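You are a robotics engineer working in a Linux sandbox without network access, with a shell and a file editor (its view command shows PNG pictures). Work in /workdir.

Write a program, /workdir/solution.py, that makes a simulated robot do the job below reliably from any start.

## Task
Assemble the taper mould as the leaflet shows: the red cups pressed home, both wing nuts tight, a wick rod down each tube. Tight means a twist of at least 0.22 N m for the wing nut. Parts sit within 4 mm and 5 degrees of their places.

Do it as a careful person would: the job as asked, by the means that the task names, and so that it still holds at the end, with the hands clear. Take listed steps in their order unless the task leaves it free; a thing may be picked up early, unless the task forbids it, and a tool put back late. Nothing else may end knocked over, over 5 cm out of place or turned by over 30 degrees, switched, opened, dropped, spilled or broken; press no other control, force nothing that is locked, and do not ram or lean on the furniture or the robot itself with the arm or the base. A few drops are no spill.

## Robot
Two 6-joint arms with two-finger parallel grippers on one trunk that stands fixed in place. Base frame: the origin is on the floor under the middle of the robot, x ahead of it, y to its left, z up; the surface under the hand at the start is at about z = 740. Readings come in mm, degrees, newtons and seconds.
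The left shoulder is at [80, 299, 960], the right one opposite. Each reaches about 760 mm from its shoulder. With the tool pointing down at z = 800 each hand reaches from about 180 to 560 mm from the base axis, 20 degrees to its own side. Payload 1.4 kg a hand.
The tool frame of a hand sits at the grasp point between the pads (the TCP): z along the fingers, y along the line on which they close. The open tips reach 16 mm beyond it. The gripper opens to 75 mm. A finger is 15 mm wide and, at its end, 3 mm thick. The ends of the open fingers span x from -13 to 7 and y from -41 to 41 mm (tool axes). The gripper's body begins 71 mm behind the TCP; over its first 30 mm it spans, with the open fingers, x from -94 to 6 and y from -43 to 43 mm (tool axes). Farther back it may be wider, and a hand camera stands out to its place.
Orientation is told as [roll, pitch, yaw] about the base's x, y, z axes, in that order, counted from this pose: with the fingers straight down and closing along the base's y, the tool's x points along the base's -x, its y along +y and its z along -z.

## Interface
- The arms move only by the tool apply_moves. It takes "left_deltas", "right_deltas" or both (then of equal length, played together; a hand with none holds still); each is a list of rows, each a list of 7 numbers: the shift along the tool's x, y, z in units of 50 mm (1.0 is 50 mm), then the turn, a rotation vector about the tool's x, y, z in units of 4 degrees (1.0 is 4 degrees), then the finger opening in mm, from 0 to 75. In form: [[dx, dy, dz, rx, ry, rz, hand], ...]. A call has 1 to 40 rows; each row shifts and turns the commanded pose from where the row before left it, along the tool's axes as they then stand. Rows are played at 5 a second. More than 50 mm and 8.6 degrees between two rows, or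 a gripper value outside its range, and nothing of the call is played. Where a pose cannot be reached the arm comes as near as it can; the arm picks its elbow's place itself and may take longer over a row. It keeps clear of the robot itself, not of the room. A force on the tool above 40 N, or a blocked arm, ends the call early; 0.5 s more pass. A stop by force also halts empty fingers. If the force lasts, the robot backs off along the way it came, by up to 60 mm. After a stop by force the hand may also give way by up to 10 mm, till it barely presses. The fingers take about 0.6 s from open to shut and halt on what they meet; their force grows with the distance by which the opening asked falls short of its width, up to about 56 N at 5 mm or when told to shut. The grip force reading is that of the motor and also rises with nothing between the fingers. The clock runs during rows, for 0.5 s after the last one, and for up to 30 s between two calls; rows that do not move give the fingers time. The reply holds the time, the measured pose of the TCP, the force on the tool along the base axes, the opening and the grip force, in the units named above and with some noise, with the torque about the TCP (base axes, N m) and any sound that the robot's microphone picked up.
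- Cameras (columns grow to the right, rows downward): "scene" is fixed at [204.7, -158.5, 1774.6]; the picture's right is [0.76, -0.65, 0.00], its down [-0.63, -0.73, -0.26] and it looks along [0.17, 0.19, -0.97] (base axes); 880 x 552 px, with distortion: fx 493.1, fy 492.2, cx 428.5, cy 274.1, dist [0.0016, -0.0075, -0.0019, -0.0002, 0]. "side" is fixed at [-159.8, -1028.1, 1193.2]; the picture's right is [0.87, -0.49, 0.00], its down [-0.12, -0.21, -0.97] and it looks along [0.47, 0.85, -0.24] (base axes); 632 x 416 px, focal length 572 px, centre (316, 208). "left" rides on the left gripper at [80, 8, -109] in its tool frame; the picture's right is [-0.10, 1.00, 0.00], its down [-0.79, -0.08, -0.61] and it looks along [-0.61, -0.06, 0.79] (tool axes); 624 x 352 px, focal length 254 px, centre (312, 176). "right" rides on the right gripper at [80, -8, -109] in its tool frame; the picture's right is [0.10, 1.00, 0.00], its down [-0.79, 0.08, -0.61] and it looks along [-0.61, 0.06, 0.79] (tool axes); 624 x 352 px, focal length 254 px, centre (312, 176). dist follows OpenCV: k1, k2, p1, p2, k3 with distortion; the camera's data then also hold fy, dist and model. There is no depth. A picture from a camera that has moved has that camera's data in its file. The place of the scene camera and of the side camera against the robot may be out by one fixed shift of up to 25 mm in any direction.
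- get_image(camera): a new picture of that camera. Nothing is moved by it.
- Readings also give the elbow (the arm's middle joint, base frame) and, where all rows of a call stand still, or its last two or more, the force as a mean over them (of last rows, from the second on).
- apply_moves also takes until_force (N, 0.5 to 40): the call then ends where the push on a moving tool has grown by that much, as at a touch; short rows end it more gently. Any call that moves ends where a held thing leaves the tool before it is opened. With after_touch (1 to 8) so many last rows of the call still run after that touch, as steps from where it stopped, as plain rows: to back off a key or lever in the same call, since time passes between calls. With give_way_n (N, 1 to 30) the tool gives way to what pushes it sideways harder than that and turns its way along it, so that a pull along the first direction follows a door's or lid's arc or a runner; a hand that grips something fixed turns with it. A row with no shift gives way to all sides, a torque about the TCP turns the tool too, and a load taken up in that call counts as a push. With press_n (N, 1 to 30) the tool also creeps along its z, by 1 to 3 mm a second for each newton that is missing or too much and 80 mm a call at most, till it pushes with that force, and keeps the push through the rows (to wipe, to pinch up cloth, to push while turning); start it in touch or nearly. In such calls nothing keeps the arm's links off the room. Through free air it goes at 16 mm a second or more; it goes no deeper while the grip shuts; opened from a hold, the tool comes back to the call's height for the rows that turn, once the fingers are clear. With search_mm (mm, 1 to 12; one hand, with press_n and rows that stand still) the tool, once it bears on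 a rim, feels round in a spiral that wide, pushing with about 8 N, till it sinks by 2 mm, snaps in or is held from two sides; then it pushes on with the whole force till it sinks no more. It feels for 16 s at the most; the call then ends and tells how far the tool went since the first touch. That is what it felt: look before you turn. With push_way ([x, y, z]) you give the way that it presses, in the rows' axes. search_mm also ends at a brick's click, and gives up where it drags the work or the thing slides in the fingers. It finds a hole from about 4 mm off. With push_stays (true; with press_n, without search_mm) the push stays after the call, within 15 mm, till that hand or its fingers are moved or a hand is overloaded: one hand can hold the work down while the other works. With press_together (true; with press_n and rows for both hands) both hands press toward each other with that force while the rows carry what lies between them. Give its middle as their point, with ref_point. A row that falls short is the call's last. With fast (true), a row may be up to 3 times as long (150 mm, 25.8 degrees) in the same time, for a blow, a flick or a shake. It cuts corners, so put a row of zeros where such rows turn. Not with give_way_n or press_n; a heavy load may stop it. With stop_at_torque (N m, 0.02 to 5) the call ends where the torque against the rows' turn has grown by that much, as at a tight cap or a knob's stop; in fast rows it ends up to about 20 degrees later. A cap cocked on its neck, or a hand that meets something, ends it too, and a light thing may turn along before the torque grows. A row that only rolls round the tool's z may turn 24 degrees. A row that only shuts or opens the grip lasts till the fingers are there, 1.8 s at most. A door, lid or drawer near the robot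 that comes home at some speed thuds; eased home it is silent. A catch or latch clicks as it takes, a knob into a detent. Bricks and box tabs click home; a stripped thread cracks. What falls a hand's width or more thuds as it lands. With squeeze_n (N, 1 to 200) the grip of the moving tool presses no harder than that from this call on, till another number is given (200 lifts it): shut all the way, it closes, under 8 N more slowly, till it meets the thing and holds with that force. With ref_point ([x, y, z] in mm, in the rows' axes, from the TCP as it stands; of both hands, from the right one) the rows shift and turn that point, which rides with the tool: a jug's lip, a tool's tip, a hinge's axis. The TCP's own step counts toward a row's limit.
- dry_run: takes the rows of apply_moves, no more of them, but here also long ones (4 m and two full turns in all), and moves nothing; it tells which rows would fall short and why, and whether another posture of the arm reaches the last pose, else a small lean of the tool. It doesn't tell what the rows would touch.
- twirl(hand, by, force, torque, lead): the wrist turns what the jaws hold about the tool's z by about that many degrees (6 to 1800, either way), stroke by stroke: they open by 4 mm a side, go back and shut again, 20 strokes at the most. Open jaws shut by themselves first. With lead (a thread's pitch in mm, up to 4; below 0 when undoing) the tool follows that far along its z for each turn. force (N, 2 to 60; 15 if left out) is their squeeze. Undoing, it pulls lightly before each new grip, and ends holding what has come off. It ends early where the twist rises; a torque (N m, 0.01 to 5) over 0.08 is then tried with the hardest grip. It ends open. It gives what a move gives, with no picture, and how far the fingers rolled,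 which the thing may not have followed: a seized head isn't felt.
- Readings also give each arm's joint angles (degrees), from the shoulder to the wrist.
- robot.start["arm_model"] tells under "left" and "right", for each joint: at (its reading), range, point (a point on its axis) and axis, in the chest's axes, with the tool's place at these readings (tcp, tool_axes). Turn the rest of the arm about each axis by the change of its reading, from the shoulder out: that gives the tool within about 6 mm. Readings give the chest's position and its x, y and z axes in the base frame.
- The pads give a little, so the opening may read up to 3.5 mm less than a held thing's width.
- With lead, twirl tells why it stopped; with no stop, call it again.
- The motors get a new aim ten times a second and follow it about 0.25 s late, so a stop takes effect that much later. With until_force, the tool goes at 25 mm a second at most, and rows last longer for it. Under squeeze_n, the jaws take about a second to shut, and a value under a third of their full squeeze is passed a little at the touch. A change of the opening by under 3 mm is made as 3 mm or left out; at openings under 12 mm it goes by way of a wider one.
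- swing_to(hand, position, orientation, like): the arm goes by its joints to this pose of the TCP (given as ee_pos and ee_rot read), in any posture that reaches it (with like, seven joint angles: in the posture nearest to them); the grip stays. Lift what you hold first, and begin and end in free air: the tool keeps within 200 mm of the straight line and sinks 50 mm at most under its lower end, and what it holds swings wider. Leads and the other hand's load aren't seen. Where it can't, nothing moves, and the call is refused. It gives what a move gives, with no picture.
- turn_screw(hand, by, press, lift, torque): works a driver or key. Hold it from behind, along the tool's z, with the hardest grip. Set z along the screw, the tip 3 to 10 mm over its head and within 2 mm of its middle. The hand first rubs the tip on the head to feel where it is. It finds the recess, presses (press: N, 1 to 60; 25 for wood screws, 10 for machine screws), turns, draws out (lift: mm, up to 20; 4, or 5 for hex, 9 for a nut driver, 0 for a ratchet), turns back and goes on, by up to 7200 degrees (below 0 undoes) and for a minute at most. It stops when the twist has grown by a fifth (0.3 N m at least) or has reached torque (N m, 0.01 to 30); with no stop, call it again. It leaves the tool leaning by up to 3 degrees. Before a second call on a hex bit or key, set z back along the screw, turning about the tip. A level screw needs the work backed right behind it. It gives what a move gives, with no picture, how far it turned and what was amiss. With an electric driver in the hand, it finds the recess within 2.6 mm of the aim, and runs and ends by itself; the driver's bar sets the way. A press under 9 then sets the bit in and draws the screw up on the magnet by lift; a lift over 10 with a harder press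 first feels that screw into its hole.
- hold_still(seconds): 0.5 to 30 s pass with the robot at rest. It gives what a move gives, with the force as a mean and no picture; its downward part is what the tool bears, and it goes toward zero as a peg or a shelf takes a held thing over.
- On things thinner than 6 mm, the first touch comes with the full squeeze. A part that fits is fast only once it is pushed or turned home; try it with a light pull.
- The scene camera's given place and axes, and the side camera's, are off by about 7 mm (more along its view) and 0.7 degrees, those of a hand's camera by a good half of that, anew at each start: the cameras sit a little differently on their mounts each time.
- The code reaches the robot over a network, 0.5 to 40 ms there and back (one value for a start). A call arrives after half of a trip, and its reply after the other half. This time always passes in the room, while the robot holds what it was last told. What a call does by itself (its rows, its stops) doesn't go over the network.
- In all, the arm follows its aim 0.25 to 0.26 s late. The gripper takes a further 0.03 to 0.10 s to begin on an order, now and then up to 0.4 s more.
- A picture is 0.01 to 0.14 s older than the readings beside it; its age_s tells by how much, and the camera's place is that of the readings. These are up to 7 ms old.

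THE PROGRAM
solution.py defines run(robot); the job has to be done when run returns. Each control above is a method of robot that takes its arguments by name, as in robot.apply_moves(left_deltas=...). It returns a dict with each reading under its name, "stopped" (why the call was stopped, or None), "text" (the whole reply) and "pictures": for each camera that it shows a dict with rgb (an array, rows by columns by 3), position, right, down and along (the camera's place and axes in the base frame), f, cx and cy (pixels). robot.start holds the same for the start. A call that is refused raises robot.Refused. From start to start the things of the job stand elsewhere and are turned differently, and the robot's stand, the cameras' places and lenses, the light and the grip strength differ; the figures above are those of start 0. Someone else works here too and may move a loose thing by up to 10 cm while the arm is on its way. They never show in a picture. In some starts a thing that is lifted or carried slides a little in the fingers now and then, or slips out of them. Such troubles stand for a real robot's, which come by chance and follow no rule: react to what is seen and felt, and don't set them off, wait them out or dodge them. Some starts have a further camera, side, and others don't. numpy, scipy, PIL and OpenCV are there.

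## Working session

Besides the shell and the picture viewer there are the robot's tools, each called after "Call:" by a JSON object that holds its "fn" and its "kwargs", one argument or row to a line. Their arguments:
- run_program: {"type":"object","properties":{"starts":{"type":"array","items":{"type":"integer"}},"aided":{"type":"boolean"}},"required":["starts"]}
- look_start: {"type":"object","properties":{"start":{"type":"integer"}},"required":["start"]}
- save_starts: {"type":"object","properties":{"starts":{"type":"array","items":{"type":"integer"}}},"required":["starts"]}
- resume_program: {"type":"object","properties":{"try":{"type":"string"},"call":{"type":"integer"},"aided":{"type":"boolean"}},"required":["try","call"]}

Start 0 reads:
t: 0.0
left_ee_pos: [274.6, 285.0, 988.0]
left_ee_rot: [0.5, -0.2, -0.1]
left_wrist_force: [0.0, -0.1, 0.4]
left_moment: [0.04, -0.01, 0.01]
left_gripper_width: 75.0
left_finger_force: 0.0
left_joint angles: [3.6, -3.0, 0.0, 105.7, 77.1, 90.5, 3.5]
left_elbow: [66.1, 299.9, 1224.0]
right_ee_pos: [302.0, -395.3, 986.5]
right_ee_rot: [-0.3, 0.3, -0.1]
right_wrist_force: [-0.3, 0.3, -0.1]
right_moment: [-0.02, 0.02, 0.02]
right_gripper_width: 75.0
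right_finger_force: 0.1
right_joint angles: [-18.2, 6.5, 0.0, 96.2, 77.4, 90.4, -18.1]
right_elbow: [107.9, -315.9, 1222.1]
chest position: [0.1, -0.0, 960.0]
chest axes: [[1.0, -0.0002, 0.0], [0.0002, 1.0, 0.0], [0.0, 0.0, 1.0]]
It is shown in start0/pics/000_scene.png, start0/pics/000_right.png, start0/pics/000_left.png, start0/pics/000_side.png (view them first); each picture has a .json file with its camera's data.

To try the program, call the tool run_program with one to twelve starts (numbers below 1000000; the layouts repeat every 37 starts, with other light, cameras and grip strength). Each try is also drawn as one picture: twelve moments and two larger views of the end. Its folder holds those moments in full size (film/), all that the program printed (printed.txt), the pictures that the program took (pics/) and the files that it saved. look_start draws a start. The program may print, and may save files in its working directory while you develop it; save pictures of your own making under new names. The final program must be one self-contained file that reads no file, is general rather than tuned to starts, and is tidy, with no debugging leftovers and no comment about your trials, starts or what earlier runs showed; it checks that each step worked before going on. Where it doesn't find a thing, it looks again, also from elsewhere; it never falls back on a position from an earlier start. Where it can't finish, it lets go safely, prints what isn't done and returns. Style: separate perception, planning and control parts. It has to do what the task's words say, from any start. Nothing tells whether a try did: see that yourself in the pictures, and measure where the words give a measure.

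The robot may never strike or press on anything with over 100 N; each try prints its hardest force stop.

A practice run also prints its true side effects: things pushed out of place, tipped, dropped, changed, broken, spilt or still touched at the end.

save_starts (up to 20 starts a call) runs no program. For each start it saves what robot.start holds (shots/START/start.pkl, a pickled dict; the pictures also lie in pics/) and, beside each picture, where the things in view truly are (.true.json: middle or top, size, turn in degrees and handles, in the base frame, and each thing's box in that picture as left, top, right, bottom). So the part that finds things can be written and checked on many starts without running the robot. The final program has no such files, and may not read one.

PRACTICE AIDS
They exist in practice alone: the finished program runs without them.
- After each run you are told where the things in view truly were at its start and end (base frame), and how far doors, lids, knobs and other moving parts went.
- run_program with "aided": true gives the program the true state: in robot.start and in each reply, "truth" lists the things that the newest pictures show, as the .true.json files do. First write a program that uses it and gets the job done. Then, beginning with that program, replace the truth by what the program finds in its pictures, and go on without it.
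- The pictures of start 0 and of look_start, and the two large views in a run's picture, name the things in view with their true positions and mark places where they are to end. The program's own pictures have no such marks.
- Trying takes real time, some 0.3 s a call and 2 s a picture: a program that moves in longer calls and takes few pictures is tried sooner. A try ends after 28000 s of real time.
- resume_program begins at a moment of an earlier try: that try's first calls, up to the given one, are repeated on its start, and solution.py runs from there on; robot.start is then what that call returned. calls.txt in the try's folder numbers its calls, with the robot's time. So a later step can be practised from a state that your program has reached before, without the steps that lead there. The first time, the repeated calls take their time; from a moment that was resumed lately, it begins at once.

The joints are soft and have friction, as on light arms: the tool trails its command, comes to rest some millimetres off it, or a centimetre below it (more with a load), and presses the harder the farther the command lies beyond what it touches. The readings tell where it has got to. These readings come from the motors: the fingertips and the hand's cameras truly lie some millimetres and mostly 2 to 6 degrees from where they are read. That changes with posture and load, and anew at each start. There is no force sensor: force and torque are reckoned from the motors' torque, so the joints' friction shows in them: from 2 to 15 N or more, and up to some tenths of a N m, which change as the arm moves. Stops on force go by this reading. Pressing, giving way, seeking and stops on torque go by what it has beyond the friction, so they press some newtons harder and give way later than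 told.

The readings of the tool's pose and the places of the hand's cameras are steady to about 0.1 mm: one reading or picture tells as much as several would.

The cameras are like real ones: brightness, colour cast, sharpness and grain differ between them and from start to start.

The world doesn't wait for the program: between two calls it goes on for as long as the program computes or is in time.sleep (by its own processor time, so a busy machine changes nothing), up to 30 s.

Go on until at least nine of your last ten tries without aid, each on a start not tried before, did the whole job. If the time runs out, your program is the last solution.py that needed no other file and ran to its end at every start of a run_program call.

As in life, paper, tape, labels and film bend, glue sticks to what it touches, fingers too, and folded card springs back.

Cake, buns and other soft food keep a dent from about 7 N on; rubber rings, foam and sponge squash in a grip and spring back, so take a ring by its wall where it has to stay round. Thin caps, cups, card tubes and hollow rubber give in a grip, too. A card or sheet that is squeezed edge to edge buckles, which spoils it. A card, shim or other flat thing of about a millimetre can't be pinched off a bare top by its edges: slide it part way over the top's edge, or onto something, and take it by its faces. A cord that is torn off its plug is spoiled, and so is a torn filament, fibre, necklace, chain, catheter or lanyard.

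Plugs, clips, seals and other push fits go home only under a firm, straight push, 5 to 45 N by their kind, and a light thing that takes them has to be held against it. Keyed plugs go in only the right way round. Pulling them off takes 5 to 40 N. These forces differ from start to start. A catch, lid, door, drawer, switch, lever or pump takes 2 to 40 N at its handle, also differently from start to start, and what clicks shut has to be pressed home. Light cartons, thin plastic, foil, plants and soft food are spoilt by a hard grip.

```bash
cd /workdir; ls -laR . | head -100; nproc; free -g; python3 -V
```

```text
.:
total 16
drwxr-xr-x  4 agent agent 4096 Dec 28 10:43 .
drwxr-xr-x 22 root  root  4096 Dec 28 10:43 ..
drwxr-xr-x  2 agent agent 4096 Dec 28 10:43 pics
drwxr-xr-x  3 agent agent 4096 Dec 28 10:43 start0

./pics:
total 8
drwxr-xr-x 2 agent agent 4096 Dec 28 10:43 .
drwxr-xr-x 4 agent agent 4096 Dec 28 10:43 ..

./start0:
total 12
drwxr-xr-x 3 agent agent 4096 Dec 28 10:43 .
drwxr-xr-x 4 agent agent 4096 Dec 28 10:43 ..
drwxr-xr-x 2 agent agent 4096 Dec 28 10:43 pics

./start0/pics:
total 1676
drwxr-xr-x 2 agent agent   4096 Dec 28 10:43 .
drwxr-xr-x 3 agent agent   4096 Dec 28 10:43 ..
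-rw-r--r-- 1 agent agent    197 Jan  1  1970 000_left.json
-rw-r--r-- 1 agent agent 322925 Jan  1  1970 000_left.png
-rw-r--r-- 1 agent agent    196 Jan  1  1970 000_right.json
-rw-r--r-- 1 agent agent 281654 Jan  1  1970 000_right.png
-rw-r--r-- 1 agent agent    277 Jan  1  1970 000_scene.json
-rw-r--r-- 1 agent agent 721537 Jan  1  1970 000_scene.png
-rw-r--r-- 1 agent agent    199 Jan  1  1970 000_side.json
-rw-r--r-- 1 agent agent 356579 Jan  1  1970 000_side.png
2
               total        used        free      shared  buff/cache   available
Mem:               3           0           3           0           0           3
Swap:              0           0           0
Python 3.13.15
```

View /workdir/start0/pics/000_scene.png

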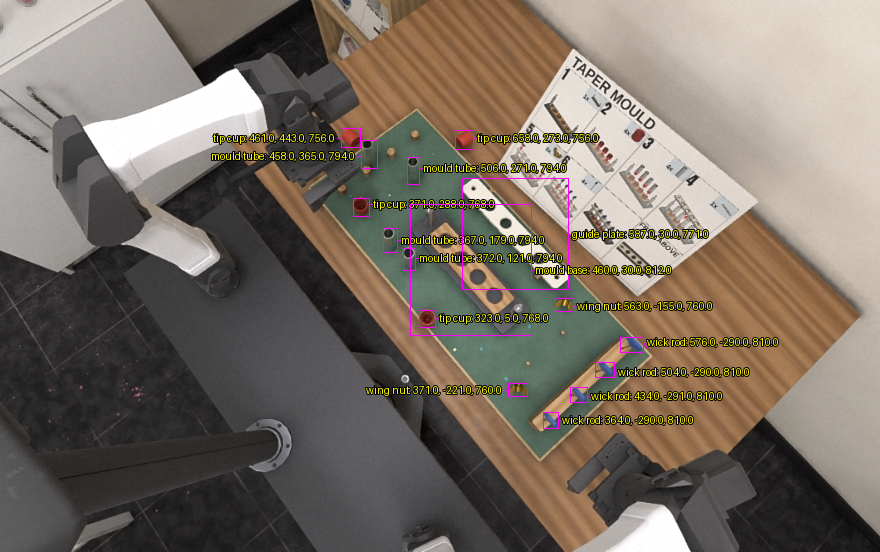

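View /workdir/start0/pics/000_right.png

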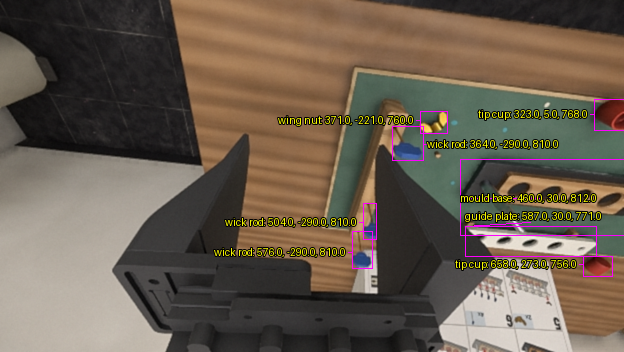

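View /workdir/start0/pics/000_left.png

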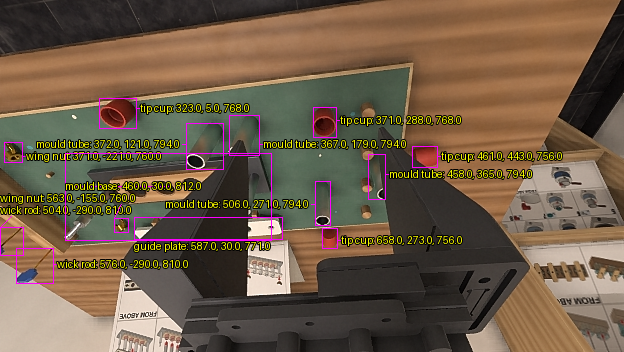

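View /workdir/start0/pics/000_side.png

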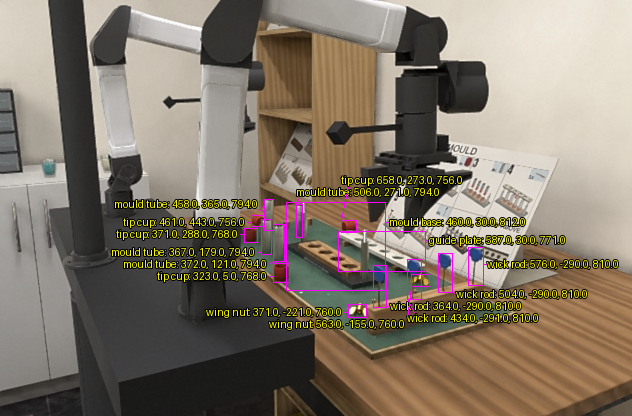

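Call:
{"fn": "save_starts", "kwargs": {
  "starts": [0,1,2,3,4,5,6,7,8,9,10,11,12,13,14,15,16,17,18,19]
}}

```text
shots/0: start.pkl, pics/000_scene.true.json, pics/000_right.true.json, pics/000_left.true.json, pics/000_side.true.json
shots/1: start.pkl, pics/000_scene.true.json, pics/000_right.true.json, pics/000_left.true.json, pics/000_side.true.json
shots/2: start.pkl, pics/000_scene.true.json, pics/000_right.true.json, pics/000_left.true.json, pics/000_side.true.json
shots/3: start.pkl, pics/000_scene.true.json, pics/000_right.true.json, pics/000_left.true.json, pics/000_side.true.json
shots/4: start.pkl, pics/000_scene.true.json, pics/000_right.true.json, pics/000_left.true.json, pics/000_side.true.json
shots/5: start.pkl, pics/000_scene.true.json, pics/000_right.true.json, pics/000_left.true.json, pics/000_side.true.json
shots/6: start.pkl, pics/000_scene.true.json, pics/000_right.true.json, pics/000_left.true.json, pics/000_side.true.json
shots/7: start.pkl, pics/000_scene.true.json, pics/000_right.true.json, pics/000_left.true.json, pics/000_side.true.json
shots/8: start.pkl, pics/000_scene.true.json, pics/000_right.true.json, pics/000_left.true.json, pics/000_side.true.json
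shots/9: start.pkl, pics/000_scene.true.json, pics/000_right.true.json, pics/000_left.true.json, pics/000_side.true.json
shots/10: start.pkl, pics/000_scene.true.json, pics/000_right.true.json, pics/000_left.true.json, pics/000_side.true.json
shots/11: start.pkl, pics/000_scene.true.json, pics/000_right.true.json, pics/000_left.true.json, pics/000_side.true.json
shots/12: start.pkl, pics/000_scene.true.json, pics/000_right.true.json, pics/000_left.true.json, pics/000_side.true.json
shots/13: start.pkl, pics/000_scene.true.json, pics/000_right.true.json, pics/000_left.true.json, pics/000_side.true.json
shots/14: start.pkl, pics/000_scene.true.json, pics/000_right.true.json, pics/000_left.true.json, pics/000_side.true.json
shots/15: start.pkl, pics/000_scene.true.json, pics/000_right.true.json, pics/000_left.true.json, pics/000_side.true.json
shots/16: start.pkl, pics/000_scene.true.json, pics/000_right.true.json, pics/000_left.true.json, pics/000_side.true.json
shots/17: start.pkl, pics/000_scene.true.json, pics/000_right.true.json, pics/000_left.true.json, pics/000_side.true.json
shots/18: start.pkl, pics/000_scene.true.json, pics/000_right.true.json, pics/000_left.true.json, pics/000_side.true.json
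shots/19: start.pkl, pics/000_scene.true.json, pics/000_right.true.json, pics/000_left.true.json, pics/000_side.true.json
```

```bash
cd /workdir; for f in start0/pics/*.json; do echo $f; cat $f; echo; done; python3 -c "import cv2, scipy, numpy, PIL; print(cv2.__version__, scipy.__version__, numpy.__version__, PIL.__version__)"; pip list 2>/dev/null
```

```text
start0/pics/000_left.json
{"position": [194.4, 291.5, 1097.1], "right": [0.1005, 0.9949, 0.0103], "down": [0.7841, -0.0856, 0.6147], "along": [0.6124, -0.0537, -0.7888], "f": 254.5, "cx": 312.0, "cy": 176.0, "age_s": 0.033}
start0/pics/000_right.json
{"position": [222.7, -402.3, 1096.1], "right": [-0.0942, 0.9956, -0.0035], "down": [0.7901, 0.077, 0.608], "along": [0.6056, 0.0544, -0.7939], "f": 254.5, "cx": 312.0, "cy": 176.0, "age_s": 0.036}
start0/pics/000_scene.json
{"position": [204.7, -158.5, 1774.6], "right": [0.7581, -0.6522, 0.0], "down": [-0.6303, -0.7326, -0.2568], "along": [0.1675, 0.1947, -0.9665], "f": 493.1, "cx": 428.5, "cy": 274.1, "fy": 492.2, "dist": [0.0016, -0.0075, -0.0019, -0.0002, 0], "model": "radial", "age_s": 0.062}
start0/pics/000_side.json
{"position": [-159.8, -1028.1, 1193.2], "right": [0.8745, -0.4851, 0.0], "down": [-0.1175, -0.2118, -0.9702], "along": [0.4706, 0.8484, -0.2422], "f": 571.5, "cx": 316.0, "cy": 208.0, "age_s": 0.064}
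4.12.0 1.16.1 2.3.5 12.3.0
```

```bash
cd /workdir; ls -R shots/0; cat shots/0/pics/000_scene.true.json; python3 -c "
import pickle,pprint
d=pickle.load(open('shots/0/start.pkl','rb'))
for k,v in d.items():
    if k=='pictures':
        for c,p in v.items(): print(c,{a:(b if a!='rgb' else b.shape) for a,b in p.items()})
    else: print(k, v)
"
```

```text
shots/0:
pics
start.pkl

shots/0/pics:
000_left.json
000_left.png
000_left.true.json
000_right.json
000_right.png
000_right.true.json
000_scene.json
000_scene.png
000_scene.true.json
000_side.json
000_side.png
000_side.true.json
{"time_s": 0.0, "things": [{"name": "mould tube", "centre": [367.0, 179.0, 794.0], "size": [24.0, 24.0, 82.0], "yaw": 23.0, "tilt": 0, "foot_top_z": [753.0, 835.0], "box": [383, 228, 397, 252]}, {"name": "wick rod", "centre": [364.0, -290.0, 810.0], "size": [30.0, 6.0, 114.0], "yaw": -90.0, "tilt": 1, "foot_top_z": [753.0, 867.0], "box": [543, 412, 558, 428]}, {"name": "mould tube", "centre": [372.0, 121.0, 794.0], "size": [24.0, 24.0, 82.0], "yaw": 68.0, "tilt": 0, "foot_top_z": [753.0, 835.0], "box": [403, 248, 415, 270]}, {"name": "wick rod", "centre": [434.0, -291.0, 810.0], "size": [30.0, 6.0, 114.0], "yaw": -90.0, "tilt": 1, "foot_top_z": [753.0, 867.0], "box": [570, 387, 587, 402]}, {"name": "mould tube", "centre": [458.0, 365.0, 794.0], "size": [24.0, 24.0, 82.0], "yaw": 141.0, "tilt": 0, "foot_top_z": [753.0, 835.0], "box": [361, 140, 377, 168]}, {"name": "wick rod", "centre": [504.0, -290.0, 810.0], "size": [30.0, 6.0, 114.0], "yaw": -90.0, "tilt": 1, "foot_top_z": [753.0, 867.0], "box": [595, 362, 614, 377]}, {"name": "mould tube", "centre": [506.0, 271.0, 794.0], "size": [24.0, 24.0, 82.0], "yaw": 41.0, "tilt": 0, "foot_top_z": [753.0, 835.0], "box": [407, 157, 419, 184]}, {"name":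 "wick rod", "centre": [576.0, -290.0, 810.0], "size": [30.0, 6.0, 114.0], "yaw": -90.0, "tilt": 1, "foot_top_z": [753.0, 867.0], "box": [620, 337, 643, 352]}, {"name": "guide plate", "centre": [587.0, 30.0, 771.0], "size": [300.0, 44.0, 8.0], "yaw": -90.0, "tilt": 0, "foot_top_z": [767.0, 775.0], "box": [462, 178, 568, 289]}, {"name": "tip cup", "centre": [461.0, 443.0, 756.0], "size": [32.0, 32.0, 30.0], "yaw": -175.0, "tilt": 90, "foot_top_z": [734.0, 779.0], "box": [341, 128, 360, 147]}, {"name": "tip cup", "centre": [371.0, 288.0, 768.0], "size": [32.0, 32.0, 30.0], "yaw": -156.0, "tilt": 0, "foot_top_z": [753.0, 783.0], "box": [353, 198, 369, 216]}, {"name": "tip cup", "centre": [323.0, 5.0, 768.0], "size": [32.0, 32.0, 30.0], "yaw": -21.0, "tilt": 0, "foot_top_z": [753.0, 783.0], "box": [419, 310, 435, 327]}, {"name": "tip cup", "centre": [658.0, 273.0, 756.0], "size": [32.0, 32.0, 30.0], "yaw": 88.0, "tilt": 90, "foot_top_z": [734.0, 779.0], "box": [455, 130, 473, 149]}, {"name": "wing nut", "centre": [371.0, -221.0, 760.0], "size": [38.0, 17.0, 21.0], "yaw": -45.0, "tilt": 119, "foot_top_z": [747.0, 772.0], "box": [508, 383, 527, 396]}, {"name": "wing nut", "centre": [563.0, -155.0, 760.0], "size": [38.0, 17.0, 21.0], "yaw": -54.0, "tilt": 119, "foot_top_z": [747.0, 772.0], "box": [555, 298, 573, 311]}, {"name": "mould base", "centre": [460.0, 30.0, 812.0], "size": [300.0, 80.0, 118.0], "yaw": -90.0, "tilt": 0, "foot_top_z": [753.0, 871.0], "box": [410, 204, 531, 335]}]}stopped None
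text t: 0.0
left_ee_pos: [274.6, 285.0, 988.0]
left_ee_rot: [0.5, -0.2, -0.1]
left_wrist_force: [0.0, -0.1, 0.4]
left_moment: [0.04, -0.01, 0.01]
left_gripper_width: 75.0
left_finger_force: 0.0
left_joint angles: [3.6, -3.0, 0.0, 105.7, 77.1, 90.5, 3.5]
left_elbow: [66.1, 299.9, 1224.0]
right_ee_pos: [302.0, -395.3, 986.5]
right_ee_rot: [-0.3, 0.3, -0.1]
right_wrist_force: [-0.3, 0.3, -0.1]
right_moment: [-0.02, 0.02, 0.02]
right_gripper_width: 75.0
right_finger_force: 0.1
right_joint angles: [-18.2, 6.5, 0.0, 96.2, 77.4, 90.4, -18.1]
right_elbow: [107.9, -315.9, 1222.1]
chest position: [0.1, -0.0, 960.0]
chest axes: [[1.0, -0.0002, 0.0], [0.0002, 1.0, 0.0], [0.0, 0.0, 1.0]]
t 0.0
left_ee_pos [274.6, 285.0, 988.0]
left_ee_rot [0.5, -0.2, -0.1]
left_wrist_force [0.0, -0.1, 0.4]
left_moment [0.04, -0.01, 0.01]
left_gripper_width 75.0
left_finger_force 0.0
left_joint angles [3.6, -3.0, 0.0, 105.7, 77.1, 90.5, 3.5]
left_elbow [66.1, 299.9, 1224.0]
right_ee_pos [302.0, -395.3, 986.5]
right_ee_rot [-0.3, 0.3, -0.1]
right_wrist_force [-0.3, 0.3, -0.1]
right_moment [-0.02, 0.02, 0.02]
right_gripper_width 75.0
right_finger_force 0.1
right_joint angles [-18.2, 6.5, 0.0, 96.2, 77.4, 90.4, -18.1]
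right_elbow [107.9, -315.9, 1222.1]
chest position [0.1, -0.0, 960.0]
chest axes [[1.0, -0.0002, 0.0], [0.0002, 1.0, 0.0], [0.0, 0.0, 1.0]]
scene {'position': array([ 204.7, -158.5, 1774.6]), 'right': array([ 0.7581, -0.6522,  0.    ]), 'down': array([-0.6303, -0.7326, -0.2568]), 'along': array([ 0.1675,  0.1947, -0.9665]), 'f': 493.1, 'cx': 428.5, 'cy': 274.1, 'fy': 492.2, 'dist': array([ 0.0016, -0.0075, -0.0019, -0.0002,  0.    ]), 'model': 'radial', 'age_s': 0.062, 'rgb': (552, 880, 3)}
right {'position': array([ 222.7, -402.3, 1096.1]), 'right': array([-0.0942,  0.9956, -0.0035]), 'down': array([0.7901, 0.077 , 0.608 ]), 'along': array([ 0.6056,  0.0544, -0.7939]), 'f': 254.5, 'cx': 312.0, 'cy': 176.0, 'age_s': 0.036, 'rgb': (352, 624, 3)}
left {'position': array([ 194.4,  291.5, 1097.1]), 'right': array([0.1005, 0.9949, 0.0103]), 'down': array([ 0.7841, -0.0856,  0.6147]), 'along': array([ 0.6124, -0.0537, -0.7888]), 'f': 254.5, 'cx': 312.0, 'cy': 176.0, 'age_s': 0.033, 'rgb': (352, 624, 3)}
side {'position': array([ -159.8, -1028.1,  1193.2]), 'right': array([ 0.8745, -0.4851,  0.    ]), 'down': array([-0.1175, -0.2118, -0.9702]), 'along': array([ 0.4706,  0.8484, -0.2422]), 'f': 571.5, 'cx': 316.0, 'cy': 208.0, 'age_s': 0.064, 'rgb': (416, 632, 3)}
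arm_model {'left': {'at': [3.65, -3.03, 0.0, 105.7, 77.14, 90.49, 3.52], 'range': [[-148.0, 173.0], [-88.0, 118.0], [0.0, 0.0], [2.0, 175.0], [-88.0, 88.0], [2.0, 178.0], [-118.0, 118.0]], 'point': [[60.0, 300.0, -40.9], [80.0, 298.7, 0.0], [80.0, 298.7, 0.0], [66.0, 299.6, 263.6], [317.7, 283.6, 268.4], [357.4, 281.0, 194.5], [318.1, 283.9, 159.1]], 'axis': [[0.0, 0.0, -1.0], [0.0636, 0.998, 0.0], [0.0, 0.0, 0.0], [0.0636, 0.998, 0.0], [0.0636, 0.998, 0.0], [0.998, -0.0636, 0.0032], [-0.0038, -0.0083, 1.0]], 'slides': [False, False, False, False, False, False, False], 'tcp': [274.6, 285.0, 28.0], 'tool_axes': [[-1.0, 0.0022, -0.0038], [0.0021, 1.0, 0.0083], [0.0038, 0.0083, -1.0]]}, 'right': {'at': [-18.2, 6.55, 0.0, 96.23, 77.37, 90.4, -18.07], 'range': [[-148.0, 173.0], [-88.0, 118.0], [0.0, 0.0], [2.0, 175.0], [-88.0, 88.0], [2.0, 178.0], [-118.0, 118.0]], 'point': [[60.0, -300.0, -40.9], [79.0, -306.2, 0.0], [79.0, -306.2, 0.0], [107.6, -315.6, 262.3], [347.2, -394.4, 266.6], [384.5, -406.7, 192.5], [346.8, -394.6, 157.3]], 'axis': [[0.0, 0.0, 1.0], [0.3124, 0.95, 0.0], [0.0, 0.0, 0.0], [0.3124, 0.95, 0.0], [0.3124, 0.95, 0.0], [-0.9499, 0.3124, 0.0028], [-0.0048, -0.0058, -1.0]], 'slides': [False, False, False, False, False, False, False], 'tcp': [302.2, -395.2, 26.5], 'tool_axes': [[-1.0, 0.0023, 0.0048], [0.0023, 1.0, -0.0058], [-0.0048, -0.0058, -1.0]]}}
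```

Call:
{"fn": "save_starts", "kwargs": {
  "starts": [20,21,22,23,24,25,26,27,28,29,30,31,32,33,34,35,36]
}}

```text
shots/20: start.pkl, pics/000_scene.true.json, pics/000_right.true.json, pics/000_left.true.json, pics/000_side.true.json
shots/21: start.pkl, pics/000_scene.true.json, pics/000_right.true.json, pics/000_left.true.json, pics/000_side.true.json
shots/22: start.pkl, pics/000_scene.true.json, pics/000_right.true.json, pics/000_left.true.json, pics/000_side.true.json
shots/23: start.pkl, pics/000_scene.true.json, pics/000_right.true.json, pics/000_left.true.json, pics/000_side.true.json
shots/24: start.pkl, pics/000_scene.true.json, pics/000_right.true.json, pics/000_left.true.json, pics/000_side.true.json
shots/25: start.pkl, pics/000_scene.true.json, pics/000_right.true.json, pics/000_left.true.json, pics/000_side.true.json
shots/26: start.pkl, pics/000_scene.true.json, pics/000_right.true.json, pics/000_left.true.json, pics/000_side.true.json
shots/27: start.pkl, pics/000_scene.true.json, pics/000_right.true.json, pics/000_left.true.json, pics/000_side.true.json
shots/28: start.pkl, pics/000_scene.true.json, pics/000_right.true.json, pics/000_left.true.json, pics/000_side.true.json
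shots/29: start.pkl, pics/000_scene.true.json, pics/000_right.true.json, pics/000_left.true.json, pics/000_side.true.json
shots/30: start.pkl, pics/000_scene.true.json, pics/000_right.true.json, pics/000_left.true.json, pics/000_side.true.json
shots/31: start.pkl, pics/000_scene.true.json, pics/000_right.true.json, pics/000_left.true.json, pics/000_side.true.json
shots/32: start.pkl, pics/000_scene.true.json, pics/000_right.true.json, pics/000_left.true.json, pics/000_side.true.json
shots/33: start.pkl, pics/000_scene.true.json, pics/000_right.true.json, pics/000_left.true.json, pics/000_side.true.json
shots/34: start.pkl, pics/000_scene.true.json, pics/000_right.true.json, pics/000_left.true.json, pics/000_side.true.json
shots/35: start.pkl, pics/000_scene.true.json, pics/000_right.true.json, pics/000_left.true.json, pics/000_side.true.json
shots/36: start.pkl, pics/000_scene.true.json, pics/000_right.true.json, pics/000_left.true.json, pics/000_side.true.json
```

```bash
cd /workdir; mkdir -p tmp; python3 -c "
import json,glob,pickle
for s in range(37):
    d=json.load(open(f'shots/{s}/pics/000_scene.true.json'))
    st=pickle.load(open(f'shots/{s}/start.pkl','rb'))
    print('==',s,[k for k in ('scene','side','left','right') if k in st], st['scene']['rgb'].shape, st['scene']['f'], st['scene']['position'], st['left']['rgb'].shape, st['left']['f'], st['chest position'])
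    by={}
    for t in d['things']:
        by.setdefault(t['name'],[]).append(t)
    for n in sorted(by):
        print('  ',n,by[n][0]['size'],' '.join('(%d,%d,%d y%d t%d)'%(*t['centre'],t['yaw'],t['tilt']) for t in by[n]))
" > tmp/all.txt; head -c 29000 tmp/all.txt
```

```text
Traceback (most recent call last):
  File "<string>", line 6, in <module>
    print('==',s,[k for k in ('scene','side','left','right') if k in st], st['scene']['rgb'].shape, st['scene']['f'], st['scene']['position'], st['left']['rgb'].shape, st['left']['f'], st['chest position'])
                                                                          ~~^^^^^^^^^
KeyError: 'scene'
```

```bash
cd /workdir; python3 -c "
from PIL import Image
im=Image.open('shots/0/pics/000_scene.png').crop((480,30,780,310)).resize((1500,1400),Image.LANCZOS); im.save('tmp/a.png')
im=Image.open('shots/0/pics/000_scene.png').crop((320,90,680,470)).resize((1440,1520),Image.LANCZOS); im.save('tmp/b.png')
"
```

```text
(no output)
```

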